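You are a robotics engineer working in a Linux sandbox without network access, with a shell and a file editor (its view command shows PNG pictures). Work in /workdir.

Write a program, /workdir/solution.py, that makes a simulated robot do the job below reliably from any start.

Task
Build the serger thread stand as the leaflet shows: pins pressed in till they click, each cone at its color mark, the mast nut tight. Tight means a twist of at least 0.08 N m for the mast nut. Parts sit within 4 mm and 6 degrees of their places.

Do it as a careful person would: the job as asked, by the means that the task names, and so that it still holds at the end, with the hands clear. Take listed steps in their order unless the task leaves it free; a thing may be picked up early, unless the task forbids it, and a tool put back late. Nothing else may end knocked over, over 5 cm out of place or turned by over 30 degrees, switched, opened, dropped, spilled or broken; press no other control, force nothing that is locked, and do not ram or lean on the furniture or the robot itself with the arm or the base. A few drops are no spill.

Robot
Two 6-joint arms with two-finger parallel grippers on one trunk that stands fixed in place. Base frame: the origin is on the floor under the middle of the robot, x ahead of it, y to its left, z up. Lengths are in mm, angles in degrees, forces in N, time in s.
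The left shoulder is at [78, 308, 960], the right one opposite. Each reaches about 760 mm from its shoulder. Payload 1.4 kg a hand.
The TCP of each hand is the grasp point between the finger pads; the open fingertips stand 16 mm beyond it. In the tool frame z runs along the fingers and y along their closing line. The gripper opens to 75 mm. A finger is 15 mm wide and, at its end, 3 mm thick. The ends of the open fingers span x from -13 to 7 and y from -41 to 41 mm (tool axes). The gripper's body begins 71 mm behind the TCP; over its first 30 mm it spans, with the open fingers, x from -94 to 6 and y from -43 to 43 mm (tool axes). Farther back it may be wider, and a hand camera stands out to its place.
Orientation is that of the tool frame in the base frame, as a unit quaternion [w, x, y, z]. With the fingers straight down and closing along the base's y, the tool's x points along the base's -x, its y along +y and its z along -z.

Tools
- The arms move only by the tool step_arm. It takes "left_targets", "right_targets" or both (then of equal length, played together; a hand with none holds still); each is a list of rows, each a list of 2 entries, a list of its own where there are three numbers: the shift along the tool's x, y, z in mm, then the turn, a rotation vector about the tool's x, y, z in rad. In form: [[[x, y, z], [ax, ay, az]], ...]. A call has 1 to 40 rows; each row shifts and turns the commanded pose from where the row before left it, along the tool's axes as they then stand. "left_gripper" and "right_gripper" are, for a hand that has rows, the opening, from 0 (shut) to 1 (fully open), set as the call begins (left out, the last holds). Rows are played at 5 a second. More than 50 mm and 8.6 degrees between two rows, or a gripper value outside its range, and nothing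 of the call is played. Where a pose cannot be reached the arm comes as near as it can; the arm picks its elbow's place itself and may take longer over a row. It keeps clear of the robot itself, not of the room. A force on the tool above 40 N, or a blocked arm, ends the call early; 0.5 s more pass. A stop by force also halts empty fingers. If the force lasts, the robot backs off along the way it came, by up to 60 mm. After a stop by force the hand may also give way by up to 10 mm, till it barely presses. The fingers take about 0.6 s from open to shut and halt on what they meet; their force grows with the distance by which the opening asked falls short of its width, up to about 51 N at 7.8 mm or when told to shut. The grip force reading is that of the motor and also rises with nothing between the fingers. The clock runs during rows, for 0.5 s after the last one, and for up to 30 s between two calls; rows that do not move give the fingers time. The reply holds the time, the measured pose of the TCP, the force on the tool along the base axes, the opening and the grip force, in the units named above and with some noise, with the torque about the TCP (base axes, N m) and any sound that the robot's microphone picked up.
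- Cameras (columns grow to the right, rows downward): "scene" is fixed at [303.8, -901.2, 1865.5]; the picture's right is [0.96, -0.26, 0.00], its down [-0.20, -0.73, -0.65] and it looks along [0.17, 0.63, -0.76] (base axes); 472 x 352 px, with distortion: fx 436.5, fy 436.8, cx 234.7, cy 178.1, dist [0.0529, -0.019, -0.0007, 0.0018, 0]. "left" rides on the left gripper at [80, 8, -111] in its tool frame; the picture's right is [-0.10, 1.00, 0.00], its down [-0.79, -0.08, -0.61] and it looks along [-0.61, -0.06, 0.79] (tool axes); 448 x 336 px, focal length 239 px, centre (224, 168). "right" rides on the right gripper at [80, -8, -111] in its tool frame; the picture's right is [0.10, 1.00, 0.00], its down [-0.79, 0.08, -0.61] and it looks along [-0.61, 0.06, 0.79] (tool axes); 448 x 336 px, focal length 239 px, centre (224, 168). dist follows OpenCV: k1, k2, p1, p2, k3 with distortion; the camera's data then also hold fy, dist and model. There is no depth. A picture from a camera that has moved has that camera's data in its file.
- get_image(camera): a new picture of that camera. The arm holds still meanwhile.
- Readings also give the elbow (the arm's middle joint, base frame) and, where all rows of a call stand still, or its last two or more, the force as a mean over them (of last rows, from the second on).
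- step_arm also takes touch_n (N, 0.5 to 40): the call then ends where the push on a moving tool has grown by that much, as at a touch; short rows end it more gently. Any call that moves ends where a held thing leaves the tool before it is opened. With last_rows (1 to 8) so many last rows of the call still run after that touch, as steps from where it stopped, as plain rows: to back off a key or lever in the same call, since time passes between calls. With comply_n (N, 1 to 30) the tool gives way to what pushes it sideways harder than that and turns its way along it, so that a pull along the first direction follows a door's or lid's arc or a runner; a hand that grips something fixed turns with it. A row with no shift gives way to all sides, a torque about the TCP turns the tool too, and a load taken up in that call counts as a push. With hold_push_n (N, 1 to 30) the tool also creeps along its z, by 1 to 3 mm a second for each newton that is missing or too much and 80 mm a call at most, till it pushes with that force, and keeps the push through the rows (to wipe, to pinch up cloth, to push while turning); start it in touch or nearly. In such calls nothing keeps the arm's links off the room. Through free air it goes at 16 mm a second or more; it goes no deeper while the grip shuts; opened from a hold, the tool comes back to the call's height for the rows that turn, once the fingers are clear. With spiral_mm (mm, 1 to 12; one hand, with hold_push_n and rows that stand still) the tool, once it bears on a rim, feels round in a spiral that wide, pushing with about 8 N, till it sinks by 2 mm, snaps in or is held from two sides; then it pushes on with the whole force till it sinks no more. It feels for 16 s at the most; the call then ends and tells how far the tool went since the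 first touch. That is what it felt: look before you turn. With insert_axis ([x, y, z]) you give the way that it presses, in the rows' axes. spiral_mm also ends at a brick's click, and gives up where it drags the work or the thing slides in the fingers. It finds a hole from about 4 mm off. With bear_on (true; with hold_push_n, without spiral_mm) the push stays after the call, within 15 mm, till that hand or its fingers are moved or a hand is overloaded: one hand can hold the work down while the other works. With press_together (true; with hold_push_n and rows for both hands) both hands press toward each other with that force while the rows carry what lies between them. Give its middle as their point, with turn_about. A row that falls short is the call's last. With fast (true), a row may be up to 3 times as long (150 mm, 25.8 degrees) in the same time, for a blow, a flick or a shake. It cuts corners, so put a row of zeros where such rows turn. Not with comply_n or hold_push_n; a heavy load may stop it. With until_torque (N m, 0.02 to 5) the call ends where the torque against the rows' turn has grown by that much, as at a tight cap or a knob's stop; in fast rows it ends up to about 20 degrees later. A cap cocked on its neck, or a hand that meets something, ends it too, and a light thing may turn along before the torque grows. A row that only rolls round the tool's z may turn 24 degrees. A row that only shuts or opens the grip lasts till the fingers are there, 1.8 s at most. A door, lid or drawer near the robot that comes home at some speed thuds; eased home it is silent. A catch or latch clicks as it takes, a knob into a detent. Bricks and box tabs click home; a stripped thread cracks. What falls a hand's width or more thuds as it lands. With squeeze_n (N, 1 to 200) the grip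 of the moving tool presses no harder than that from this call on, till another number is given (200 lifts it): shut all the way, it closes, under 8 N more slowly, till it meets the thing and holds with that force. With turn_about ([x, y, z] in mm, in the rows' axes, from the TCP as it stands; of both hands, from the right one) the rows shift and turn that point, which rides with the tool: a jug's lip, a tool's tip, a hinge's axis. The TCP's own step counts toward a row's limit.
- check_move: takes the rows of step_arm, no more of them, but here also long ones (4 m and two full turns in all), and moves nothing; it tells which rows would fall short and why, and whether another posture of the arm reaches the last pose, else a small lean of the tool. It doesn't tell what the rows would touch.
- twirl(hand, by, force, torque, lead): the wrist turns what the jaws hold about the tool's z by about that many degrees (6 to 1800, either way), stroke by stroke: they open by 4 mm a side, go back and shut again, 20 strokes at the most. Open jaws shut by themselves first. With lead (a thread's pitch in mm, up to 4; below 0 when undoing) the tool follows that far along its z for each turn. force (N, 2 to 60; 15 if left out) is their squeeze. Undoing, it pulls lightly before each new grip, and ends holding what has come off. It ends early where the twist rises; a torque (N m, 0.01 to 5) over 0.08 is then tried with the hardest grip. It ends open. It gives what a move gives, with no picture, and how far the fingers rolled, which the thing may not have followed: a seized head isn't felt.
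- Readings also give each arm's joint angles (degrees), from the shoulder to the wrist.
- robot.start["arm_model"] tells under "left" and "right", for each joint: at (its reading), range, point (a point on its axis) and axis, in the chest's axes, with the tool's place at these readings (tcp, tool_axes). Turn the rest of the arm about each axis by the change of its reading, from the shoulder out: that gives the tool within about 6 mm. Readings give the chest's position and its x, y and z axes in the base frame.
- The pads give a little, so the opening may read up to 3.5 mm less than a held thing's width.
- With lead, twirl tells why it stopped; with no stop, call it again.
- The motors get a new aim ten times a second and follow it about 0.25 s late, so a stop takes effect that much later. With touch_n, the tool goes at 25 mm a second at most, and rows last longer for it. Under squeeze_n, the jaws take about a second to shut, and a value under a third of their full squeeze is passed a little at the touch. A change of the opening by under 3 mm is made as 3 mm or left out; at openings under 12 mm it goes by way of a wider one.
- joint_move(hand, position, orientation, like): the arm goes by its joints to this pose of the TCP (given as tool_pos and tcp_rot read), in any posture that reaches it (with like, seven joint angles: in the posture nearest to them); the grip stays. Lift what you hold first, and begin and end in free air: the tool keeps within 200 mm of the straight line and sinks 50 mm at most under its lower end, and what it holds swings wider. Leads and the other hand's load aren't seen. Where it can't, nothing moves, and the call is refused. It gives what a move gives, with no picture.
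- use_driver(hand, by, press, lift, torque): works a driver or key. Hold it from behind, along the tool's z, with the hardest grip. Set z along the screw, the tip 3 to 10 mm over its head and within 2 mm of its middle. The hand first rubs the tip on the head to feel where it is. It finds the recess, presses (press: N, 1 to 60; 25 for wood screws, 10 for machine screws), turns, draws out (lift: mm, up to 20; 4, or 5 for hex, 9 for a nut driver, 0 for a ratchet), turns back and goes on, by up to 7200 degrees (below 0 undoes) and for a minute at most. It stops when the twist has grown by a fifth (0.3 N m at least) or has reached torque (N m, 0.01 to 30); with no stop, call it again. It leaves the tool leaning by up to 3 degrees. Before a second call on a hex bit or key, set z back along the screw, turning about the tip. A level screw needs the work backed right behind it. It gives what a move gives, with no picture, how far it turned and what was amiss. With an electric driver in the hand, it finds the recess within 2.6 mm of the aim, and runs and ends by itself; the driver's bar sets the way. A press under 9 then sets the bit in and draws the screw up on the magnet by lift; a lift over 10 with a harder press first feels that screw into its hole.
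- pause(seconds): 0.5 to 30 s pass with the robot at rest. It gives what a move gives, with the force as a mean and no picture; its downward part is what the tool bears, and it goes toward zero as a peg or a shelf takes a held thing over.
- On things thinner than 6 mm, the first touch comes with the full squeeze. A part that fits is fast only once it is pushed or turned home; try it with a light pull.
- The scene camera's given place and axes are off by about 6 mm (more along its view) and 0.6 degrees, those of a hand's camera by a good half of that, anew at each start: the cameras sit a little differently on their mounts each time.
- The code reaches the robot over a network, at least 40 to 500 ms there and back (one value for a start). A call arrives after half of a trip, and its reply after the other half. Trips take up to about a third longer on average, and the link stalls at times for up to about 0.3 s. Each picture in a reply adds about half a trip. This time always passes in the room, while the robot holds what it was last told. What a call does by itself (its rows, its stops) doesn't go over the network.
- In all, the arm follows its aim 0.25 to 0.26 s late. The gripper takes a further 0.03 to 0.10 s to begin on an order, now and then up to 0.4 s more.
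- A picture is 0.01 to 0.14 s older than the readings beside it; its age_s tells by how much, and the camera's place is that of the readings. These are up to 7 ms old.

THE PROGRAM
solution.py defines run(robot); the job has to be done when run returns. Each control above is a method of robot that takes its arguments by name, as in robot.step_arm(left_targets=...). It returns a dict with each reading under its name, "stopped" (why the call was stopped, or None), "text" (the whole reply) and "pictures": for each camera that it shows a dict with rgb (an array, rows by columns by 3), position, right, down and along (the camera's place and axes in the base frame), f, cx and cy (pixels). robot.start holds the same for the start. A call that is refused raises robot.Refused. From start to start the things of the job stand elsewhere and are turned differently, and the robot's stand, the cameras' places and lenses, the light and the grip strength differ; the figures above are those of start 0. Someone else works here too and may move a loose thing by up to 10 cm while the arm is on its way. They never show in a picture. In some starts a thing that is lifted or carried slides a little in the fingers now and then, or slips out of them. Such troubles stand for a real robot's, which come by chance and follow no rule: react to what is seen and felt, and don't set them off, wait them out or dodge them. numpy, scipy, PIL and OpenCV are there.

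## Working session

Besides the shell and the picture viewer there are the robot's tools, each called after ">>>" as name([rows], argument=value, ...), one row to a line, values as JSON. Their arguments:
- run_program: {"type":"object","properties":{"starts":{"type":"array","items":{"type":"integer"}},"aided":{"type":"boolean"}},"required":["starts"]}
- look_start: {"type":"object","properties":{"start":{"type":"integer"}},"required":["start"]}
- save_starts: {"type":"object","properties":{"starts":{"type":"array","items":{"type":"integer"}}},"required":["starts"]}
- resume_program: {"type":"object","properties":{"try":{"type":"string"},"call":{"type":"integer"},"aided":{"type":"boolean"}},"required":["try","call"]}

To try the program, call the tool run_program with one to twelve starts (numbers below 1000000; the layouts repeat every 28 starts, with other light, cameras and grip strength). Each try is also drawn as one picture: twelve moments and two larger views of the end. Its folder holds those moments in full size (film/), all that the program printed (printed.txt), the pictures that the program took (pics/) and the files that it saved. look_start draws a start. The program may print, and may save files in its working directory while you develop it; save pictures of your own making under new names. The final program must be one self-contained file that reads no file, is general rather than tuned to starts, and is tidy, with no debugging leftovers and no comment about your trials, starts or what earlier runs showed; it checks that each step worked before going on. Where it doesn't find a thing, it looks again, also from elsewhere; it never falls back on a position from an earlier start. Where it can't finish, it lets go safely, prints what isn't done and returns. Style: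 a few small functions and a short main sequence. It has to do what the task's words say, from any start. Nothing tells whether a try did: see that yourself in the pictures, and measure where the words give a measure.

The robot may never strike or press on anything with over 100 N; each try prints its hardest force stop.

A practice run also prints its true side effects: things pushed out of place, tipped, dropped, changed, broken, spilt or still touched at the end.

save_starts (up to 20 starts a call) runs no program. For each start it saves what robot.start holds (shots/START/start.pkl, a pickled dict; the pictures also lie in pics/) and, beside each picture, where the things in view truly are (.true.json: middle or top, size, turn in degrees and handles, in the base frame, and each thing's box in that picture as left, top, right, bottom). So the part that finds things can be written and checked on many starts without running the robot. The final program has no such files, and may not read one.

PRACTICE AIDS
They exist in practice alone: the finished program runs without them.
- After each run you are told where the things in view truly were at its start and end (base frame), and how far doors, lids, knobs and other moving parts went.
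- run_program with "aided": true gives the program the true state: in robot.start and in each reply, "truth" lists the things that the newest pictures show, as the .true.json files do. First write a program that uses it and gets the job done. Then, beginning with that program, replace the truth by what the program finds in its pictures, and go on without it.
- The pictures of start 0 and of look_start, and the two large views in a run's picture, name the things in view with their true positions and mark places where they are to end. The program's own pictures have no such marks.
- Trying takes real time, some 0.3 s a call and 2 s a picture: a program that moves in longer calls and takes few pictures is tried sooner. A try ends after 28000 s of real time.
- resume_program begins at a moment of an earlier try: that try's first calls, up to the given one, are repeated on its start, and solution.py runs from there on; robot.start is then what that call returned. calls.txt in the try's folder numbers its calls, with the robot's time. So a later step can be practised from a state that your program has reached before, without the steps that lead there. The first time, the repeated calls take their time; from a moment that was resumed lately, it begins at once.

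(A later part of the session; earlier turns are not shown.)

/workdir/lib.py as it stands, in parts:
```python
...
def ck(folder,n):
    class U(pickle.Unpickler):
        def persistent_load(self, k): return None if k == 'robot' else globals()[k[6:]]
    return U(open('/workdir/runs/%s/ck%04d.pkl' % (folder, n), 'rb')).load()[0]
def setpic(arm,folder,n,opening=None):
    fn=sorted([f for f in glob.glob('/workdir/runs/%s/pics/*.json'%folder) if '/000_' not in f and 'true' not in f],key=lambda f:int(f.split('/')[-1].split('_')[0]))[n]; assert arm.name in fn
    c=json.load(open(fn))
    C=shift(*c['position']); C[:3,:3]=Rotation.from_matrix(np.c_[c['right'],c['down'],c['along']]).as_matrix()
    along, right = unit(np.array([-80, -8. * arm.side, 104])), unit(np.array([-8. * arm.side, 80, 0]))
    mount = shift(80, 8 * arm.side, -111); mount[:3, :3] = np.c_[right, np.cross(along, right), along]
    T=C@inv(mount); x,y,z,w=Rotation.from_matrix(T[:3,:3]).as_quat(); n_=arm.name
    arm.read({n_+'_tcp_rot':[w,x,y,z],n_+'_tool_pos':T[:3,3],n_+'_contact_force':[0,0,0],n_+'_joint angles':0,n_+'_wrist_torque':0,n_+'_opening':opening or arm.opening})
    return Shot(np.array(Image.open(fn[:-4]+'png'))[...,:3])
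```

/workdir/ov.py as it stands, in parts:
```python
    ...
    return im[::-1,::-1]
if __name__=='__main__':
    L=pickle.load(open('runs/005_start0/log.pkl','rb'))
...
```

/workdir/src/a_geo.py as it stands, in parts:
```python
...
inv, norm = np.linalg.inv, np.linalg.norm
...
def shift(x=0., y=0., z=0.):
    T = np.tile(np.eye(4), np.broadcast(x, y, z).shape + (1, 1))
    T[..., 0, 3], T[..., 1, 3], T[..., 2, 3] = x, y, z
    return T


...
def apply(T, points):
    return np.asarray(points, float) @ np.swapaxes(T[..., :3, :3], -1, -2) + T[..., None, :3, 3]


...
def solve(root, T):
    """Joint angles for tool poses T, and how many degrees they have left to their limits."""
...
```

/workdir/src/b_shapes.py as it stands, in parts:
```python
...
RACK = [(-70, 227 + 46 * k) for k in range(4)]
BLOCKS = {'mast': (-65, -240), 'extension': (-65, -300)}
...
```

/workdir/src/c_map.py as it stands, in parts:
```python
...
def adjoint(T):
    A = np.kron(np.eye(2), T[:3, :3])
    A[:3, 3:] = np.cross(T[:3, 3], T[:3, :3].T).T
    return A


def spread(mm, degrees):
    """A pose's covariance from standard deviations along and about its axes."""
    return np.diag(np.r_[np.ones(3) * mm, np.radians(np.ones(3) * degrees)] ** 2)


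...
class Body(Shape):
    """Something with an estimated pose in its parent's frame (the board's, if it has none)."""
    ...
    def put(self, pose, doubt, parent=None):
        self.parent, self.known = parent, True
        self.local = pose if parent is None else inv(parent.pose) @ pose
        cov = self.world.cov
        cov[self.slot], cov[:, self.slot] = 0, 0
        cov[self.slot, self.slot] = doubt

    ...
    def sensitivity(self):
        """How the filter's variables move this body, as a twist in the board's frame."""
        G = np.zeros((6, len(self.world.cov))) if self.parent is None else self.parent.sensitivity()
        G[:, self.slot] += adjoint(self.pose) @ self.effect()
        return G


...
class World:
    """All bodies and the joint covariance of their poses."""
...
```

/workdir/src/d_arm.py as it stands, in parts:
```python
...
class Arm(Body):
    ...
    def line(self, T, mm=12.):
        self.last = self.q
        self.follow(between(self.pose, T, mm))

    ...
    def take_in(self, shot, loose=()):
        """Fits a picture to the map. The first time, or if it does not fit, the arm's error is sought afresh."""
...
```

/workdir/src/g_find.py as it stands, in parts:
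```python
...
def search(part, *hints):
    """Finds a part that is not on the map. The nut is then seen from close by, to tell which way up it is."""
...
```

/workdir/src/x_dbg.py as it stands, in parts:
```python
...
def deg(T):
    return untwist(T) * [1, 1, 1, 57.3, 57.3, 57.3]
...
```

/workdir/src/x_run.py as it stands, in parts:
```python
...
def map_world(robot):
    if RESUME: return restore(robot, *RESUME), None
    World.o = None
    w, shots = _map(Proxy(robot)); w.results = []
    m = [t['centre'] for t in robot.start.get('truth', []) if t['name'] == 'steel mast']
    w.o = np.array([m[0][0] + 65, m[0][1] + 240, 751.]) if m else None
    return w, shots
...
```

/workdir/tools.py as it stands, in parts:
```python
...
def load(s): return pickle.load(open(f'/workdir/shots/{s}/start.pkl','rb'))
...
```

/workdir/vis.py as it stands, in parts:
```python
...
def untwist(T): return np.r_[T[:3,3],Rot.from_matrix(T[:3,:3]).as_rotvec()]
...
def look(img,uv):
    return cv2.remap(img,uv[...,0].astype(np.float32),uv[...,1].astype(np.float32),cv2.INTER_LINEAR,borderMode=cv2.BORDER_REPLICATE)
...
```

>>> run_program(starts=[200,201,202,203,204,205,206,207,208,209,210,211], aided=true)

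```text
start 200: the program ran to its end; ended at 53 s after 39 calls; force stops 0; side effects: none; picture: runs/035_start200/film.png
truly, at the start (base frame, mm): cone holder middle [347.0, -144.0, 768.0], turned 6.0 degrees; serger cone middle [682.0, 264.0, 763.0], turned 93.0 degrees; cone holder middle [430.0, -367.0, 768.0], turned -90.0 degrees; serger cone middle [462.0, 347.0, 803.0], turned -114.0 degrees; cone holder middle [520.0, -275.0, 768.0], turned -90.0 degrees; serger cone middle [486.0, 246.0, 803.0], turned 27.0 degrees; cone holder middle [559.0, -373.0, 768.0], turned -48.0 degrees; serger cone middle [397.0, 226.0, 803.0], turned 11.0 degrees; steel mast middle [350.0, -260.0, 806.0], turned -90.0 degrees; mast extension middle [350.0, -320.0, 807.0], turned -90.0 degrees; thread guide bar middle [265.0, -191.0, 757.0], turned 98.0 degrees; spool pin middle [345.0, 345.0, 799.0], turned -90.0 degrees; spool pin middle [345.0, 299.0, 799.0], turned -90.0 degrees; spool pin middle [345.0, 253.0, 799.0], turned -90.0 degrees; spool pin middle [345.0, 207.0, 799.0], turned -90.0 degrees; mast nut middle [349.0, -420.0, 759.0], turned -5.0 degrees
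truly, at the end (base frame, mm): cone holder middle [347.0, -144.0, 768.0], turned 6.0 degrees; serger cone middle [682.0, 264.0, 763.0], turned 93.0 degrees; cone holder middle [430.0, -367.0, 768.0], turned -90.0 degrees; serger cone middle [462.0, 347.0, 803.0], turned -114.0 degrees; cone holder middle [520.0, -275.0, 768.0], turned -90.0 degrees; serger cone middle [486.0, 246.0, 803.0], turned 27.0 degrees; cone holder middle [559.0, -373.0, 768.0], turned -48.0 degrees; serger cone middle [397.0, 226.0, 803.0], turned 11.0 degrees; steel mast middle [350.0, -260.0, 806.0], turned -90.0 degrees; mast extension middle [350.0, -320.0, 807.0], turned -90.0 degrees; thread guide bar middle [265.0, -191.0, 757.0], turned 98.0 degrees; spool pin middle [345.0, 345.0, 799.0], turned -90.0 degrees; spool pin middle [345.0, 299.0, 799.0], turned -90.0 degrees; spool pin middle [345.0, 253.0, 799.0], turned -90.0 degrees; spool pin middle [345.0, 207.0, 799.0], turned -90.0 degrees; mast nut middle [349.0, -420.0, 759.0], turned -5.0 degrees

start 201: the program ran to its end; ended at 45 s after 39 calls; force stops 0; side effects: none; picture: runs/035_start201/film.png
truly, at the start (base frame, mm): cone holder middle [502.0, -249.0, 768.0], turned -176.0 degrees; serger cone middle [735.0, 322.0, 763.0], turned 79.0 degrees; cone holder middle [336.0, -300.0, 768.0], turned 143.0 degrees; serger cone middle [453.0, 330.0, 803.0], turned 93.0 degrees; cone holder middle [589.0, -259.0, 768.0], turned 29.0 degrees; serger cone middle [553.0, 231.0, 803.0], turned -102.0 degrees; cone holder middle [542.0, -357.0, 768.0], turned 94.0 degrees; serger cone middle [467.0, 253.0, 803.0], turned 17.0 degrees; steel mast middle [400.0, -260.0, 806.0], turned -90.0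 degrees; mast extension middle [400.0, -320.0, 807.0], turned -90.0 degrees; thread guide bar middle [395.0, -20.0, 757.0], turned -89.0 degrees; spool pin middle [395.0, 345.0, 799.0], turned -90.0 degrees; spool pin middle [395.0, 299.0, 799.0], turned -90.0 degrees; spool pin middle [395.0, 253.0, 799.0], turned -90.0 degrees; spool pin middle [395.0, 207.0, 799.0], turned -90.0 degrees; mast nut middle [445.0, -457.0, 753.0], turned 6.0 degrees
truly, at the end (base frame, mm): cone holder middle [502.0, -249.0, 768.0], turned -176.0 degrees; serger cone middle [735.0, 322.0, 763.0], turned 79.0 degrees; cone holder middle [336.0, -300.0, 768.0], turned 143.0 degrees; serger cone middle [453.0, 330.0, 803.0], turned 93.0 degrees; cone holder middle [589.0, -259.0, 768.0], turned 29.0 degrees; serger cone middle [553.0, 231.0, 803.0], turned -102.0 degrees; cone holder middle [542.0, -357.0, 768.0], turned 94.0 degrees; serger cone middle [467.0, 253.0, 803.0], turned 17.0 degrees; steel mast middle [400.0, -260.0, 806.0], turned -90.0 degrees; mast extension middle [400.0, -320.0, 807.0], turned -90.0 degrees; thread guide bar middle [395.0, -20.0, 757.0], turned -89.0 degrees; spool pin middle [395.0, 345.0, 799.0], turned -90.0 degrees; spool pin middle [395.0, 299.0, 799.0], turned -90.0 degrees; spool pin middle [395.0, 253.0, 799.0], turned -90.0 degrees; spool pin middle [395.0, 207.0, 799.0], turned -90.0 degrees; mast nut middle [445.0, -457.0, 753.0], turned 6.0 degrees

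start 202: the program ran to its end; ended at 50 s after 39 calls; force stops 0; side effects: none; picture: runs/035_start202/film.png
truly, at the start (base frame, mm): cone holder middle [532.0, -153.0, 768.0], turned 175.0 degrees; serger cone middle [793.0, 357.0, 763.0], turned -106.0 degrees; cone holder middle [470.0, -298.0, 768.0], turned 121.0 degrees; serger cone middle [547.0, 441.0, 803.0], turned -127.0 degrees; cone holder middle [642.0, -162.0, 768.0], turned -58.0 degrees; serger cone middle [605.0, 311.0, 803.0], turned 120.0 degrees; cone holder middle [651.0, -257.0, 768.0], turned 12.0 degrees; serger cone middle [506.0, 337.0, 803.0], turned 127.0 degrees; steel mast middle [450.0, -160.0, 806.0], turned -90.0 degrees; mast extension middle [450.0, -220.0, 807.0], turned -90.0 degrees; thread guide bar middle [461.0, 60.0, 757.0], turned 91.0 degrees; spool pin middle [445.0, 445.0, 799.0], turned -90.0 degrees; spool pin middle [445.0, 399.0, 799.0], turned -90.0 degrees; spool pin middle [445.0, 353.0, 799.0], turned -90.0 degrees; spool pin middle [445.0, 307.0, 799.0], turned -90.0 degrees; mast nut middle [374.0, -249.0, 759.0], turned -99.0 degrees
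truly, at the end (base frame, mm): cone holder middle [532.0, -153.0, 768.0], turned 175.0 degrees; serger cone middle [793.0, 357.0, 763.0], turned -106.0 degrees; cone holder middle [470.0, -298.0, 768.0], turned 121.0 degrees; serger cone middle [547.0, 441.0, 803.0], turned -127.0 degrees; cone holder middle [642.0, -162.0, 768.0], turned -58.0 degrees; serger cone middle [605.0, 311.0, 803.0], turned 120.0 degrees; cone holder middle [651.0, -257.0, 768.0], turned 12.0 degrees; serger cone middle [506.0, 337.0, 803.0], turned 127.0 degrees; steel mast middle [450.0, -160.0, 806.0], turned -90.0 degrees; mast extension middle [450.0, -220.0, 807.0], turned -90.0 degrees; thread guide bar middle [461.0, 60.0, 757.0], turned 91.0 degrees; spool pin middle [445.0, 445.0, 799.0], turned -90.0 degrees; spool pin middle [445.0, 399.0, 799.0], turned -90.0 degrees; spool pin middle [445.0, 353.0, 799.0], turned -90.0 degrees; spool pin middle [445.0, 307.0, 799.0], turned -90.0 degrees; mast nut middle [374.0, -249.0, 759.0], turned -99.0 degrees

start 203: the program ran to its end; ended at 44 s after 37 calls; force stops 0; side effects: none; picture: runs/035_start203/film.png
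truly, at the start (base frame, mm): cone holder middle [480.0, -125.0, 768.0], turned -90.0 degrees; serger cone middle [737.0, 463.0, 763.0], turned -97.0 degrees; cone holder middle [309.0, -142.0, 768.0], turned -104.0 degrees; serger cone middle [475.0, 475.0, 803.0], turned -90.0 degrees; cone holder middle [570.0, -125.0, 768.0], turned -90.0 degrees; serger cone middle [594.0, 378.0, 803.0], turned 77.0 degrees; cone holder middle [656.0, -132.0, 764.0], turned 96.0 degrees; serger cone middle [475.0, 383.0, 803.0], turned -90.0 degrees; steel mast middle [400.0, -110.0, 806.0], turned -90.0 degrees; mast extension middle [400.0, -170.0, 807.0], turned -90.0 degrees; thread guide bar middle [395.0, 130.0, 757.0], turned -89.0 degrees; spool pin middle [395.0, 495.0, 799.0], turned -90.0 degrees; spool pin middle [395.0, 449.0, 799.0], turned -90.0 degrees; spool pin middle [395.0, 403.0, 799.0], turned -90.0 degrees; spool pin middle [395.0, 357.0, 799.0], turned -90.0 degrees; mast nut middle [378.0, -268.0, 759.0], turned 104.0 degrees
truly, at the end (base frame, mm): cone holder middle [480.0, -125.0, 768.0], turned -90.0 degrees; serger cone middle [737.0, 463.0, 763.0], turned -97.0 degrees; cone holder middle [309.0, -142.0, 768.0], turned -104.0 degrees; serger cone middle [475.0, 475.0, 803.0], turned -90.0 degrees; cone holder middle [570.0, -125.0, 768.0], turned -90.0 degrees; serger cone middle [594.0, 378.0, 803.0], turned 77.0 degrees; cone holder middle [656.0, -132.0, 764.0], turned 96.0 degrees; serger cone middle [475.0, 383.0, 803.0], turned -90.0 degrees; steel mast middle [400.0, -110.0, 806.0], turned -90.0 degrees; mast extension middle [400.0, -170.0, 807.0], turned -90.0 degrees; thread guide bar middle [395.0, 130.0, 757.0], turned -89.0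 degrees; spool pin middle [395.0, 495.0, 799.0], turned -90.0 degrees; spool pin middle [395.0, 449.0, 799.0], turned -90.0 degrees; spool pin middle [395.0, 403.0, 799.0], turned -90.0 degrees; spool pin middle [395.0, 357.0, 799.0], turned -90.0 degrees; mast nut middle [378.0, -268.0, 759.0], turned 104.0 degrees

start 204: the program ran to its end; ended at 52 s after 39 calls; force stops 0; side effects: none; picture: runs/035_start204/film.png
truly, at the start (base frame, mm): cone holder middle [418.0, -251.0, 768.0], turned 9.0 degrees; serger cone middle [680.0, 285.0, 763.0], turned 103.0 degrees; cone holder middle [247.0, -176.0, 768.0], turned 134.0 degrees; serger cone middle [435.0, 340.0, 803.0], turned -124.0 degrees; cone holder middle [520.0, -275.0, 768.0], turned -90.0 degrees; serger cone middle [501.0, 245.0, 803.0], turned -3.0 degrees; cone holder middle [613.0, -316.0, 763.0], turned 2.0 degrees; serger cone middle [425.0, 233.0, 803.0], turned -90.0 degrees; steel mast middle [350.0, -260.0, 806.0], turned -90.0 degrees; mast extension middle [350.0, -320.0, 807.0], turned -90.0 degrees; thread guide bar middle [339.0, -74.0, 757.0], turned -82.0 degrees; spool pin middle [345.0, 345.0, 799.0], turned -90.0 degrees; spool pin middle [345.0, 299.0, 799.0], turned -90.0 degrees; spool pin middle [345.0, 253.0, 799.0], turned -90.0 degrees; spool pin middle [345.0, 207.0, 799.0], turned -90.0 degrees; mast nut middle [356.0, -449.0, 754.0], turned 46.0 degrees
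truly, at the end (base frame, mm): cone holder middle [418.0, -251.0, 768.0], turned 9.0 degrees; serger cone middle [680.0, 285.0, 763.0], turned 103.0 degrees; cone holder middle [247.0, -176.0, 768.0], turned 134.0 degrees; serger cone middle [435.0, 340.0, 803.0], turned -124.0 degrees; cone holder middle [520.0, -275.0, 768.0], turned -90.0 degrees; serger cone middle [501.0, 245.0, 803.0], turned -3.0 degrees; cone holder middle [613.0, -316.0, 763.0], turned 2.0 degrees; serger cone middle [425.0, 233.0, 803.0], turned -90.0 degrees; steel mast middle [350.0, -260.0, 806.0], turned -90.0 degrees; mast extension middle [350.0, -320.0, 807.0], turned -90.0 degrees; thread guide bar middle [339.0, -74.0, 757.0], turned -82.0 degrees; spool pin middle [345.0, 345.0, 799.0], turned -90.0 degrees; spool pin middle [345.0, 299.0, 799.0], turned -90.0 degrees; mast nut middle [356.0, -449.0, 754.0], turned 46.0 degrees

start 205: the program ran to its end; ended at 51 s after 39 calls; force stops 0; side effects: none; picture: runs/035_start205/film.png
truly, at the start (base frame, mm): cone holder middle [430.0, -225.0, 768.0], turned -90.0 degrees; serger cone middle [571.0, 379.0, 803.0], turned 109.0 degrees; cone holder middle [408.0, -383.0, 768.0], turned -177.0 degrees; serger cone middle [425.0, 375.0, 803.0], turned -90.0 degrees; cone holder middle [520.0, -225.0, 768.0], turned -90.0 degrees; serger cone middle [551.0, 295.0, 803.0], turned -171.0 degrees; cone holder middle [619.0, -343.0, 757.0], turned 61.0 degrees; serger cone middle [425.0, 283.0, 803.0], turned -90.0 degrees; steel mast middle [350.0, -210.0, 806.0], turned -90.0 degrees; mast extension middle [350.0, -270.0, 807.0], turned -90.0 degrees; thread guide bar middle [309.0, 42.0, 757.0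], turned 113.0 degrees; spool pin middle [345.0, 395.0, 799.0], turned -90.0 degrees; spool pin middle [345.0, 349.0, 799.0], turned -90.0 degrees; spool pin middle [345.0, 303.0, 799.0], turned -90.0 degrees; spool pin middle [345.0, 257.0, 799.0], turned -90.0 degrees; mast nut middle [281.0, -327.0, 759.0], turned 161.0 degrees
truly, at the end (base frame, mm): cone holder middle [430.0, -225.0, 768.0], turned -90.0 degrees; serger cone middle [571.0, 379.0, 803.0], turned 109.0 degrees; cone holder middle [408.0, -383.0, 768.0], turned -177.0 degrees; serger cone middle [425.0, 375.0, 803.0], turned -90.0 degrees; cone holder middle [520.0, -225.0, 768.0], turned -90.0 degrees; serger cone middle [551.0, 295.0, 803.0], turned -171.0 degrees; cone holder middle [619.0, -343.0, 757.0], turned 61.0 degrees; serger cone middle [425.0, 283.0, 803.0], turned -90.0 degrees; steel mast middle [350.0, -210.0, 806.0], turned -90.0 degrees; mast extension middle [350.0, -270.0, 807.0], turned -90.0 degrees; thread guide bar middle [309.0, 42.0, 757.0], turned 113.0 degrees; spool pin middle [345.0, 395.0, 799.0], turned -90.0 degrees; spool pin middle [345.0, 349.0, 799.0], turned -90.0 degrees; spool pin middle [345.0, 303.0, 799.0], turned -90.0 degrees; spool pin middle [345.0, 257.0, 799.0], turned -90.0 degrees; mast nut middle [281.0, -327.0, 759.0], turned 161.0 degrees

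start 206: the program ran to its end; ended at 61 s after 39 calls; force stops 0; side effects: none; picture: runs/035_start206/film.png
truly, at the start (base frame, mm): cone holder middle [412.0, -317.0, 768.0], turned 100.0 degrees; serger cone middle [515.0, 325.0, 803.0], turned -90.0 degrees; cone holder middle [422.0, -421.0, 768.0], turned -152.0 degrees; serger cone middle [438.0, 344.0, 803.0], turned 155.0 degrees; cone holder middle [506.0, -279.0, 768.0], turned -104.0 degrees; serger cone middle [682.0, 250.0, 763.0], turned 75.0 degrees; cone holder middle [543.0, -378.0, 768.0], turned 39.0 degrees; serger cone middle [469.0, 243.0, 803.0], turned 163.0 degrees; steel mast middle [350.0, -260.0, 806.0], turned -90.0 degrees; mast extension middle [350.0, -320.0, 807.0], turned -90.0 degrees; thread guide bar middle [308.0, 26.0, 757.0], turned -121.0 degrees; spool pin middle [345.0, 345.0, 799.0], turned -90.0 degrees; spool pin middle [345.0, 299.0, 799.0], turned -90.0 degrees; spool pin middle [345.0, 253.0, 799.0], turned -90.0 degrees; spool pin middle [345.0, 207.0, 799.0], turned -90.0 degrees; mast nut middle [292.0, -418.0, 759.0], turned 10.0 degrees
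truly, at the end (base frame, mm): cone holder middle [412.0, -317.0, 768.0], turned 100.0 degrees; serger cone middle [515.0, 325.0, 803.0], turned -90.0 degrees; cone holder middle [422.0, -421.0, 768.0], turned -152.0 degrees; serger cone middle [438.0, 344.0, 803.0], turned 155.0 degrees; cone holder middle [506.0, -279.0, 768.0], turned -104.0 degrees; serger cone middle [682.0, 250.0, 763.0], turned 75.0 degrees; cone holder middle [543.0, -378.0, 768.0], turned 39.0 degrees; serger cone middle [469.0, 243.0, 803.0], turned 163.0 degrees; steel mast middle [350.0, -260.0, 806.0], turned -90.0 degrees; mast extension middle [350.0, -320.0, 807.0], turned -90.0 degrees; thread guide bar middle [308.0, 26.0, 757.0], turned -121.0 degrees; spool pin middle [345.0, 345.0, 799.0], turned -90.0 degrees; spool pin middle [345.0, 299.0, 799.0], turned -90.0 degrees; spool pin middle [345.0, 253.0, 799.0], turned -90.0 degrees; mast nut middle [292.0, -418.0, 759.0], turned 10.0 degrees

start 207: the program ran to its end; ended at 50 s after 39 calls; force stops 0; side effects: none; picture: runs/035_start207/film.png
truly, at the start (base frame, mm): cone holder middle [480.0, -175.0, 768.0], turned -90.0 degrees; serger cone middle [721.0, 425.0, 763.0], turned 93.0 degrees; cone holder middle [533.0, -312.0, 768.0], turned -167.0 degrees; serger cone middle [475.0, 425.0, 803.0], turned -90.0 degrees; cone holder middle [570.0, -175.0, 768.0], turned -90.0 degrees; serger cone middle [588.0, 307.0, 803.0], turned -81.0 degrees; cone holder middle [626.0, -275.0, 768.0], turned 33.0 degrees; serger cone middle [493.0, 313.0, 803.0], turned -52.0 degrees; steel mast middle [400.0, -160.0, 806.0], turned -90.0 degrees; mast extension middle [400.0, -220.0, 807.0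], turned -90.0 degrees; thread guide bar middle [321.0, 43.0, 757.0], turned 101.0 degrees; spool pin middle [395.0, 445.0, 799.0], turned -90.0 degrees; spool pin middle [395.0, 399.0, 799.0], turned -90.0 degrees; spool pin middle [395.0, 353.0, 799.0], turned -90.0 degrees; spool pin middle [395.0, 307.0, 799.0], turned -90.0 degrees; mast nut middle [359.0, -302.0, 759.0], turned 29.0 degrees
truly, at the end (base frame, mm): cone holder middle [480.0, -175.0, 768.0], turned -90.0 degrees; serger cone middle [721.0, 425.0, 763.0], turned 93.0 degrees; cone holder middle [533.0, -312.0, 768.0], turned -167.0 degrees; serger cone middle [475.0, 425.0, 803.0], turned -90.0 degrees; cone holder middle [570.0, -175.0, 768.0], turned -90.0 degrees; serger cone middle [588.0, 307.0, 803.0], turned -81.0 degrees; cone holder middle [626.0, -275.0, 768.0], turned 33.0 degrees; serger cone middle [493.0, 313.0, 803.0], turned -52.0 degrees; steel mast middle [400.0, -160.0, 806.0], turned -90.0 degrees; mast extension middle [400.0, -220.0, 807.0], turned -90.0 degrees; thread guide bar middle [321.0, 43.0, 757.0], turned 101.0 degrees; spool pin middle [395.0, 445.0, 799.0], turned -90.0 degrees; spool pin middle [395.0, 399.0, 799.0], turned -90.0 degrees; spool pin middle [395.0, 353.0, 799.0], turned -90.0 degrees; spool pin middle [395.0, 307.0, 799.0], turned -90.0 degrees; mast nut middle [359.0, -302.0, 759.0], turned 29.0 degrees

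start 208: the program ran to its end; ended at 44 s after 39 calls; force stops 0; side effects: none; picture: runs/035_start208/film.png
truly, at the start (base frame, mm): cone holder middle [530.0, -175.0, 768.0], turned -90.0 degrees; serger cone middle [689.0, 429.0, 803.0], turned 93.0 degrees; cone holder middle [511.0, -324.0, 768.0], turned -171.0 degrees; serger cone middle [496.0, 442.0, 803.0], turned 174.0 degrees; cone holder middle [460.0, -79.0, 768.0], turned 103.0 degrees; serger cone middle [640.0, 347.0, 803.0], turned 160.0 degrees; cone holder middle [600.0, -288.0, 768.0], turned -74.0 degrees; serger cone middle [508.0, 348.0, 803.0], turned 57.0 degrees; steel mast middle [450.0, -160.0, 806.0], turned -90.0 degrees; mast extension middle [450.0, -220.0, 807.0], turned -90.0 degrees; thread guide bar middle [371.0, 263.0, 757.0], turned 100.0 degrees; spool pin middle [445.0, 445.0, 799.0], turned -90.0 degrees; spool pin middle [445.0, 399.0, 799.0], turned -90.0 degrees; spool pin middle [445.0, 353.0, 799.0], turned -90.0 degrees; spool pin middle [445.0, 307.0, 799.0], turned -90.0 degrees; mast nut middle [411.0, -301.0, 759.0], turned -176.0 degrees
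truly, at the end (base frame, mm): serger cone middle [689.0, 429.0, 803.0], turned 93.0 degrees; cone holder middle [511.0, -324.0, 768.0], turned -171.0 degrees; serger cone middle [496.0, 442.0, 803.0], turned 174.0 degrees; cone holder middle [460.0, -79.0, 768.0], turned 103.0 degrees; serger cone middle [640.0, 347.0, 803.0], turned 160.0 degrees; cone holder middle [600.0, -288.0, 768.0], turned -74.0 degrees; serger cone middle [508.0, 348.0, 803.0], turned 57.0 degrees; steel mast middle [450.0, -160.0, 806.0], turned -90.0 degrees; mast extension middle [450.0, -220.0, 807.0], turned -90.0 degrees; thread guide bar middle [371.0, 263.0, 757.0], turned 100.0 degrees; spool pin middle [445.0, 445.0, 799.0], turned -90.0 degrees; spool pin middle [445.0, 399.0, 799.0], turned -90.0 degrees; spool pin middle [445.0, 353.0, 799.0], turned -90.0 degrees; spool pin middle [445.0, 307.0, 799.0], turned -90.0 degrees; mast nut middle [411.0, -301.0, 759.0], turned -176.0 degrees

start 209: the program ran to its end; ended at 43 s after 39 calls; force stops 0; side effects: none; picture: runs/035_start209/film.png
truly, at the start (base frame, mm): cone holder middle [480.0, -275.0, 768.0], turned -90.0 degrees; serger cone middle [582.0, 304.0, 803.0], turned 59.0 degrees; cone holder middle [316.0, -418.0, 768.0], turned 103.0 degrees; serger cone middle [475.0, 325.0, 803.0], turned -90.0 degrees; cone holder middle [585.0, -250.0, 768.0], turned 154.0 degrees; serger cone middle [619.0, 225.0, 803.0], turned -5.0 degrees; cone holder middle [595.0, -339.0, 768.0], turned 100.0 degrees; serger cone middle [483.0, 247.0, 803.0], turned -33.0 degrees; steel mast middle [400.0, -260.0, 806.0], turned -90.0 degrees; mast extension middle [400.0, -320.0, 807.0], turned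 -90.0 degrees; thread guide bar middle [357.0, -69.0, 757.0], turned 67.0 degrees; spool pin middle [395.0, 345.0, 799.0], turned -90.0 degrees; spool pin middle [395.0, 299.0, 799.0], turned -90.0 degrees; spool pin middle [395.0, 253.0, 799.0], turned -90.0 degrees; spool pin middle [395.0, 207.0, 799.0], turned -90.0 degrees; mast nut middle [319.0, -288.0, 759.0], turned 76.0 degrees
truly, at the end (base frame, mm): cone holder middle [480.0, -275.0, 768.0], turned -90.0 degrees; serger cone middle [582.0, 304.0, 803.0], turned 59.0 degrees; cone holder middle [316.0, -418.0, 768.0], turned 103.0 degrees; serger cone middle [475.0, 325.0, 803.0], turned -90.0 degrees; cone holder middle [585.0, -250.0, 768.0], turned 154.0 degrees; serger cone middle [619.0, 225.0, 803.0], turned -5.0 degrees; cone holder middle [595.0, -339.0, 768.0], turned 100.0 degrees; serger cone middle [483.0, 247.0, 803.0], turned -33.0 degrees; steel mast middle [400.0, -260.0, 806.0], turned -90.0 degrees; mast extension middle [400.0, -320.0, 807.0], turned -90.0 degrees; thread guide bar middle [357.0, -69.0, 757.0], turned 67.0 degrees; spool pin middle [395.0, 345.0, 799.0], turned -90.0 degrees; spool pin middle [395.0, 299.0, 799.0], turned -90.0 degrees; spool pin middle [395.0, 253.0, 799.0], turned -90.0 degrees; spool pin middle [395.0, 207.0, 799.0], turned -90.0 degrees; mast nut middle [319.0, -288.0, 759.0], turned 76.0 degrees

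start 210: the program ran to its end; ended at 44 s after 39 calls; force stops 0; side effects: none; picture: runs/035_start210/film.png
truly, at the start (base frame, mm): cone holder middle [530.0, -225.0, 768.0], turned -90.0 degrees; serger cone middle [615.0, 375.0, 803.0], turned -90.0 degrees; cone holder middle [522.0, -370.0, 768.0], turned -134.0 degrees; serger cone middle [498.0, 361.0, 803.0], turned 104.0 degrees; cone holder middle [620.0, -225.0, 768.0], turned -90.0 degrees; serger cone middle [663.0, 288.0, 803.0], turned 66.0 degrees; cone holder middle [663.0, -326.0, 768.0], turned 29.0 degrees; serger cone middle [507.0, 261.0, 803.0], turned 74.0 degrees; steel mast middle [450.0, -210.0, 806.0], turned -90.0 degrees; mast extension middle [450.0, -270.0, 807.0], turned -90.0 degrees; thread guide bar middle [388.0, -221.0, 757.0], turned 92.0 degrees; spool pin middle [445.0, 395.0, 799.0], turned -90.0 degrees; spool pin middle [445.0, 349.0, 799.0], turned -90.0 degrees; spool pin middle [445.0, 303.0, 799.0], turned -90.0 degrees; spool pin middle [445.0, 257.0, 799.0], turned -90.0 degrees; mast nut middle [450.0, -340.0, 759.0], turned -90.0 degrees
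truly, at the end (base frame, mm): cone holder middle [530.0, -225.0, 768.0], turned -90.0 degrees; serger cone middle [615.0, 375.0, 803.0], turned -90.0 degrees; cone holder middle [522.0, -370.0, 768.0], turned -134.0 degrees; serger cone middle [498.0, 361.0, 803.0], turned 104.0 degrees; serger cone middle [663.0, 288.0, 803.0], turned 66.0 degrees; cone holder middle [663.0, -326.0, 768.0], turned 29.0 degrees; serger cone middle [507.0, 261.0, 803.0], turned 74.0 degrees; steel mast middle [450.0, -210.0, 806.0], turned -90.0 degrees; mast extension middle [450.0, -270.0, 807.0], turned -90.0 degrees; thread guide bar middle [388.0, -221.0, 757.0], turned 92.0 degrees; spool pin middle [445.0, 395.0, 799.0], turned -90.0 degrees; spool pin middle [445.0, 349.0, 799.0], turned -90.0 degrees; spool pin middle [445.0, 303.0, 799.0], turned -90.0 degrees; spool pin middle [445.0, 257.0, 799.0], turned -90.0 degrees; mast nut middle [450.0, -340.0, 759.0], turned -90.0 degrees

start 211: the program ran to its end; ended at 51 s after 39 calls; force stops 0; side effects: none; picture: runs/035_start211/film.png
truly, at the start (base frame, mm): cone holder middle [530.0, -175.0, 768.0], turned -90.0 degrees; serger cone middle [787.0, 413.0, 763.0], turned 78.0 degrees; cone holder middle [523.0, -299.0, 768.0], turned -86.0 degrees; serger cone middle [501.0, 426.0, 803.0], turned -73.0 degrees; cone holder middle [604.0, -166.0, 768.0], turned 90.0 degrees; serger cone middle [615.0, 333.0, 803.0], turned -90.0 degrees; cone holder middle [681.0, -262.0, 768.0], turned 128.0 degrees; serger cone middle [525.0, 333.0, 803.0], turned -90.0 degrees; steel mast middle [450.0, -160.0, 806.0], turned -90.0 degrees; mast extension middle [450.0, -220.0, 807.0], turned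 -90.0 degrees; thread guide bar middle [413.0, 126.0, 757.0], turned -62.0 degrees; spool pin middle [445.0, 445.0, 799.0], turned -90.0 degrees; spool pin middle [445.0, 399.0, 799.0], turned -90.0 degrees; spool pin middle [445.0, 353.0, 799.0], turned -90.0 degrees; mast nut middle [386.0, -308.0, 759.0], turned 5.0 degrees
truly, at the end (base frame, mm): cone holder middle [530.0, -175.0, 768.0], turned -90.0 degrees; serger cone middle [787.0, 413.0, 763.0], turned 78.0 degrees; cone holder middle [523.0, -299.0, 768.0], turned -86.0 degrees; serger cone middle [501.0, 426.0, 803.0], turned -73.0 degrees; cone holder middle [604.0, -166.0, 768.0], turned 90.0 degrees; serger cone middle [615.0, 333.0, 803.0], turned -90.0 degrees; cone holder middle [681.0, -262.0, 768.0], turned 128.0 degrees; serger cone middle [525.0, 333.0, 803.0], turned -90.0 degrees; steel mast middle [450.0, -160.0, 806.0], turned -90.0 degrees; mast extension middle [450.0, -220.0, 807.0], turned -90.0 degrees; thread guide bar middle [413.0, 126.0, 757.0], turned -62.0 degrees; spool pin middle [445.0, 445.0, 799.0], turned -90.0 degrees; spool pin middle [445.0, 399.0, 799.0], turned -90.0 degrees; spool pin middle [445.0, 353.0, 799.0], turned -90.0 degrees; mast nut middle [386.0, -308.0, 759.0], turned 5.0 degrees
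```

```bash
cd /workdir && export OMP_NUM_THREADS=1 OPENBLAS_NUM_THREADS=1 && cat > rep.py <<'E'
import lib
from lib import *
def start_of(f):
    p='runs/%s/start.pkl'%f
    return pickle.load(open(p,'rb')) if os.path.exists(p) else tl.load(int(f.split('start')[1]))
def names(f): return [x.split('_')[-1][:-5] for x in sorted([x for x in glob.glob('/workdir/runs/%s/pics/*.json'%f) if '/000_' not in x and 'true' not in x],key=lambda x:int(x.split('/')[-1].split('_')[0]))]
_init=World.__init__; SEED=[0]
def init(w): _init(w); w.random=np.random.default_rng(SEED[0])
World.__init__=init
N=[0]; _u=World.update
def u(*a,**k): N[0]+=1; return _u(*a,**k)
World.update=u
def replay(f,seed):
    SEED[0]=seed; w,shots=map_world(types.SimpleNamespace(start=start_of(f)))
    w.parts+=[Body(w,'pin',shift(*xy,2),spread(.5,.5)) for xy in RACK]+[Body(w,k,shift(*xy),spread(.5,.5)) for k,xy in BLOCKS.items()]
    out=[]
    for n,name in enumerate(names(f)[:10 if '203' in f else 11]):
        arm=w.arms[name=='right']; shot=setpic(arm,f,n); before=arm.camera.pose; G=adjoint(inv(before))@arm.camera.sensitivity(); D=G@w.cov@G.T; N[0]=0
        arm.take_in(shot); bs=w.fixed+w.parts; s=sum(b.seen for b in bs); v=untwist(inv(before)@arm.camera.pose)
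        out.append((arm.camera.pose,shot.pose is not None,s,sum(b.seen*b.match for b in bs)/(s+1e-6),np.sqrt(v@np.linalg.solve(D,v)),N[0]))
    return out,len(shots),w
if __name__=='__main__':
    fs=sorted(os.path.basename(d) for d in glob.glob('runs/03[25]_*'))[int(sys.argv[1])::2]
    for f in fs:
        t0=time.time(); R=[replay(f,s) for s in range(int(sys.argv[2]))]; line=[]
        for n in range(len(R[0][0])):
            rs=[r[0][n] for r in R]; P=np.array([apply(r[0],[(0,0,330)])[0] for r in rs]); best=np.median(P,0); bad=norm(P-best,axis=1)>5
            g=[r for r,b in zip(rs,bad) if not b] or rs
            line.append('%d/%.2f/%.1f'%tuple(np.median([r[2:5] for r in g],0))+''.join(' !%.2f%s'%(r[3],'' if r[1] else 'n') for r,b in zip(rs,bad) if b)+'a'*sum(r[5]>1 for r in rs))
        print(f[-3:],min(r[1] for r in R),' '.join(line),'%.0fs'%(time.time()-t0),flush=True)
E
(python rep.py 0 6 > r0.txt 2>&1 &  python rep.py 1 6 > r1.txt 2>&1; wait); cat r0.txt r1.txt
```

```text
113 2 908/0.85/3.5 699/0.90/1.2 632/0.78/1.6 125/0.75/1.4 240/0.79/1.2 949/0.81/2.6 770/0.75/2.2 44/0.89/1.6 182/0.88/1.6 427/0.73/1.7 646/0.70/1.5 28s
118 2 965/0.89/3.7 689/0.87/1.5 798/0.82/1.3 117/0.90/0.7 260/0.87/1.3 981/0.83/3.9 778/0.78/2.2 42/0.81/1.3 212/0.91/1.2 593/0.82/1.9 581/0.68/1.3 31s
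127 2 964/0.88/1.9 690/0.87/1.6 811/0.79/0.8 94/0.71/1.5 243/0.77/1.0 1038/0.80/2.3 547/0.85/2.6 42/0.83/0.7 237/0.87/1.2 585/0.80/2.8 594/0.73/1.6 29s
132 2 771/0.45/3.8 !0.84 !0.47 !0.45 !0.84 642/0.94/6.3 !0.45 625/0.80/9.3aaa 83/0.80/1.5 !0.43 !0.47 !0.64 !0.61 !0.48 182/0.81/2.7 !0.45 !0.47a 904/0.76/3.4 745/0.67/3.3 46/0.91/1.4 196/0.85/1.4 345/0.69/3.5a 618/0.62/1.5 31s
200 2 845/0.72/2.4 708/0.87/1.9 507/0.84/1.6 108/0.86/0.8 139/0.90/0.8 914/0.82/2.9 725/0.76/2.2 43/0.88/1.2 173/0.88/0.6 320/0.74/1.9 534/0.75/1.7 30s
202 1 959/0.90/3.0 693/0.89/1.8 726/0.84/1.7 70/0.84/0.5 263/0.85/1.4 884/0.85/2.4 564/0.83/2.1 45/0.76/0.7 248/0.94/2.1 593/0.82/2.2 565/0.83/1.5 32s
204 2 896/0.81/2.4 656/0.86/1.9 445/0.83/1.9 90/0.87/1.3 133/0.96/1.2 900/0.81/2.9 672/0.83/2.2 42/0.90/0.5 161/0.96/0.7 502/0.81/2.2 524/0.70/0.9 30s
206 2 862/0.85/2.8 740/0.93/2.4 698/0.78/1.3 135/0.85/0.8 172/0.87/1.5 890/0.78/2.5 577/0.81/2.8 41/0.71/0.5 146/0.80/1.0 484/0.74/2.0 631/0.72/1.2 29s
208 2 952/0.90/1.9 692/0.82/2.4 758/0.82/1.8 118/0.84/0.7 236/0.83/1.5 1009/0.83/3.1 580/0.82/2.9 45/0.96/1.4 248/0.97/1.0 616/0.83/2.0 525/0.77/1.1 29s
210 2 970/0.86/1.6 740/0.78/1.3 825/0.79/2.1 74/0.75/0.4 314/0.78/0.7 1061/0.77/3.8 675/0.78/1.9 45/0.87/3.4 166/0.80/1.1 572/0.73/2.6 627/0.70/1.6 30s
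116 2 943/0.82/2.4 738/0.91/2.4 632/0.79/2.7 98/0.89/1.3 130/0.92/1.3 878/0.80/3.3 791/0.78/2.6 40/0.90/1.0 175/0.94/1.3 483/0.83/2.4 558/0.80/2.4 28s
122 2 1001/0.78/2.2 706/0.86/1.7 568/0.82/1.5 102/0.73/1.1 198/0.84/2.0 1013/0.76/3.0 761/0.78/2.6 43/0.98/2.4 169/0.91/0.8 427/0.72/1.0 630/0.73/1.5 30s
128 2 969/0.86/4.3 761/0.88/1.9 674/0.74/2.4 131/0.67/2.4 288/0.83/2.0 870/0.87/2.2 775/0.78/2.1 50/0.84/2.3 158/0.82/1.1 534/0.83/2.4 638/0.77/2.0 30s
136 2 805/0.85/3.0 698/0.91/1.5 692/0.82/1.5 116/0.93/1.1 201/0.89/1.1 1031/0.81/1.3 700/0.79/1.5 44/0.82/0.6 205/0.95/1.1 565/0.84/2.5 634/0.83/1.5 29s
201 2 829/0.84/5.2 737/0.89/1.7 578/0.79/2.3 89/0.91/1.3 198/0.87/1.1 946/0.79/3.4 755/0.77/2.4 40/0.91/2.0 177/0.92/1.7 437/0.78/2.4 612/0.70/1.0 30s
203 1 1021/0.83/2.9 650/0.78/2.7 787/0.81/1.5 67/0.84/0.8 271/0.79/1.4 770/0.82/1.8 588/0.86/2.2 43/0.91/0.6 255/0.95/0.8 612/0.85/1.3 31s
205 2 990/0.87/2.3 697/0.90/2.2 734/0.80/2.1 97/0.72/1.8 162/0.81/0.6 969/0.76/2.0 554/0.78/3.9 43/1.00/1.1 186/0.87/1.4 537/0.74/4.0 617/0.74/3.8 29s
207 2 949/0.87/1.4 671/0.90/2.2 778/0.81/1.8 106/0.86/0.5 268/0.84/1.1 924/0.76/2.9 589/0.72/1.6 44/0.73/0.7 272/0.81/1.8 605/0.73/1.4 618/0.63/1.4 30s
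209 2 755/0.84/4.6 719/0.88/2.6 484/0.81/1.5 109/0.80/1.7 165/0.82/1.6 886/0.80/1.3 689/0.80/2.1 39/0.87/1.3 172/0.96/2.0 404/0.78/2.2 614/0.75/1.3 29s
211 2 976/0.88/0.9 697/0.87/1.8 788/0.82/2.0 55/0.85/0.3 319/0.78/1.4 1047/0.75/4.8 498/0.83/1.6 44/0.80/1.7 271/0.80/3.4 588/0.80/1.6 497/0.79/1.0 29s
```

```bash
cd /workdir && export OMP_NUM_THREADS=1 OPENBLAS_NUM_THREADS=1 && cp -r src old/src6 && cat sub.py && cat > t34.py <<'E'
import lib
from lib import *
f='032_start127'
for d in (spread(.9,1.5),spread(2,3),spread(3,5),spread(4,8)):
    w=ck(f,624); arm=w.arms[0]; part=[p for p in w.parts if p.kind=='cone' and not p.done][0]
    for n in (113,114,115):
        arm.snap=lambda: setpic(arm,f,n,33); look(arm,part)
    p0=part.pose
    part.put(part.pose,d,arm); arm.load=part; l0=part.local
    part.local=shift(0,3.7,0)@part.local
    for n in (116,117):
        arm.snap=lambda: setpic(arm,f,n,8.6); look(arm); print(n,part.match,deg(part.local@inv(l0)), deg(inv(part.local))[:3])
E
python t34.py; grep -h -A2 "seized cone width [0-9]\.\|seized cone width 1" runs/03[02]*/printed.txt | cut -c1-200; grep -h seized runs/032*/printed.txt | python -c "
import sys,re,numpy as np,collections
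D=collections.defaultdict(list)
for l in sys.stdin: D[l.split()[1]].append([float(x) for x in re.search(r'\[(.*)\]',l)[1].split()])
for k,v in D.items(): print(k,len(v),np.abs(v).mean(0).round(2),np.abs(v).max(0).round(2))"
```

```text
def sub(f, a, b, n=1):
    s = open('/workdir/src/' + f).read()
    assert s.count(a) >= 1, (f, a)
    assert n != 1 or s.count(a) == 1, (f, a, s.count(a))
    open('/workdir/src/' + f, 'w').write(s.replace(a, b))
def cut(f, start, end, new):
    """replace from start up to (not including) end"""
    s = open('/workdir/src/' + f).read()
    assert s.count(start) == 1, (f, start, s.count(start))
    i = s.index(start); j = s.index(end, i) if end else len(s)
    open('/workdir/src/' + f, 'w').write(s[:i] + new + s[j:])
116 0.30469884392874647 [-2.51  1.99  4.52 -2.24  3.83  3.07] [-25.6   -9.58   1.62]
117 0.535940201336256 [-5.56  1.85 10.48 -5.08 -3.5   5.96] [-25.08 -15.77  -1.26]
116 0.6161551048557786 [ 0.15 -1.29  1.96 -4.72 -0.82  4.67] [-22.18  -5.82   1.32]
117 0.5560269589192447 [ 0.55 -1.33  1.7  -4.46 -2.3   5.11] [-22.13  -5.33   1.2 ]
116 0.5666540174923631 [-0.27 -1.38  2.8  -5.12 -0.8   4.39] [-22.03  -6.71   1.08]
117 0.5720247638259934 [-0.16 -1.46  2.83 -4.92 -2.37  4.72] [-21.95  -6.61   0.93]
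116 0.6248750442747164 [-2.17 -3.46  8.78 -7.17  4.73  3.88] [-19.31 -12.59  -0.48]
117 0.4529011725478753 [-2.82 -2.31  9.54 -9.14  0.63  2.45] [-19.97 -13.24  -1.2 ]
   seized cone width 9.1 of 6 miss [-0.09 -3.3   0.56  0.42 -0.13 -0.8 ]
  look 110 #513 left tool [-0.39  0.07  0.13  0.01 -0.06  0.04] mat 0.75 | cone m0.56 s166 e3.9 [-0.    6.27 -0.89  5.42  1.36  0.1 ]
  look 111 #516 left tool [-1.77 -0.49  0.12  0.17 -0.46 -0.09] mat 0.90 racks 0.36 base 0.90 socket 0.71 | cone m0.51 s167 e4.4 [-0.05 -0.3  -0.08 -0.51  0.09 -0.01] | low holder* m0.36 s38 e0.5
--
   seized cone width 8.6 of 11 miss [ 0.65 -3.77 -0.47  0.52  0.37 -0.58]
  look 116 #642 left tool [-0.2  -0.22  0.07  0.02 -0.04  0.01] mat 0.91 | cone m0.40 s227 e3.5 [-2.4   4.95  0.19  3.86  3.89  0.47]
  look 117 #646 left tool [-1.36  0.1  -0.03  0.   -0.32  0.01] mat 0.78 racks 0.67 base 0.89 socket 0.73 | cone m0.52 s246 e12.1 [-0.4   5.2  -1.14 -7.17  3.71 -0.28] | low holder* m0.39 s35 e0.6 | l
pin 32 [1.42 0.52 0.79 0.14 0.28 0.16] [6.99 1.52 3.34 0.4  0.78 0.59]
holder 37 [1.02 0.73 0.48 0.21 0.17 0.19] [4.07 2.08 1.47 0.52 0.53 0.66]
cone 36 [1.   0.7  0.78 0.2  0.27 0.2 ] [6.73 3.77 3.95 0.52 0.78 0.58]
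mast 7 [1.05 0.45 0.4  0.21 0.28 0.17] [1.68 0.91 0.81 0.44 0.61 0.38]
extension 7 [1.35 0.58 0.36 0.41 0.16 0.3 ] [1.85 1.37 0.59 0.77 0.26 0.73]
bar 15 [0.99 0.47 0.48 0.21 0.18 0.18] [2.88 1.07 1.51 0.41 0.43 0.47]
nut 11 [1.15 0.55 1.07 0.21 0.22 0.15] [3.47 1.2  2.12 0.49 0.59 0.39]
```

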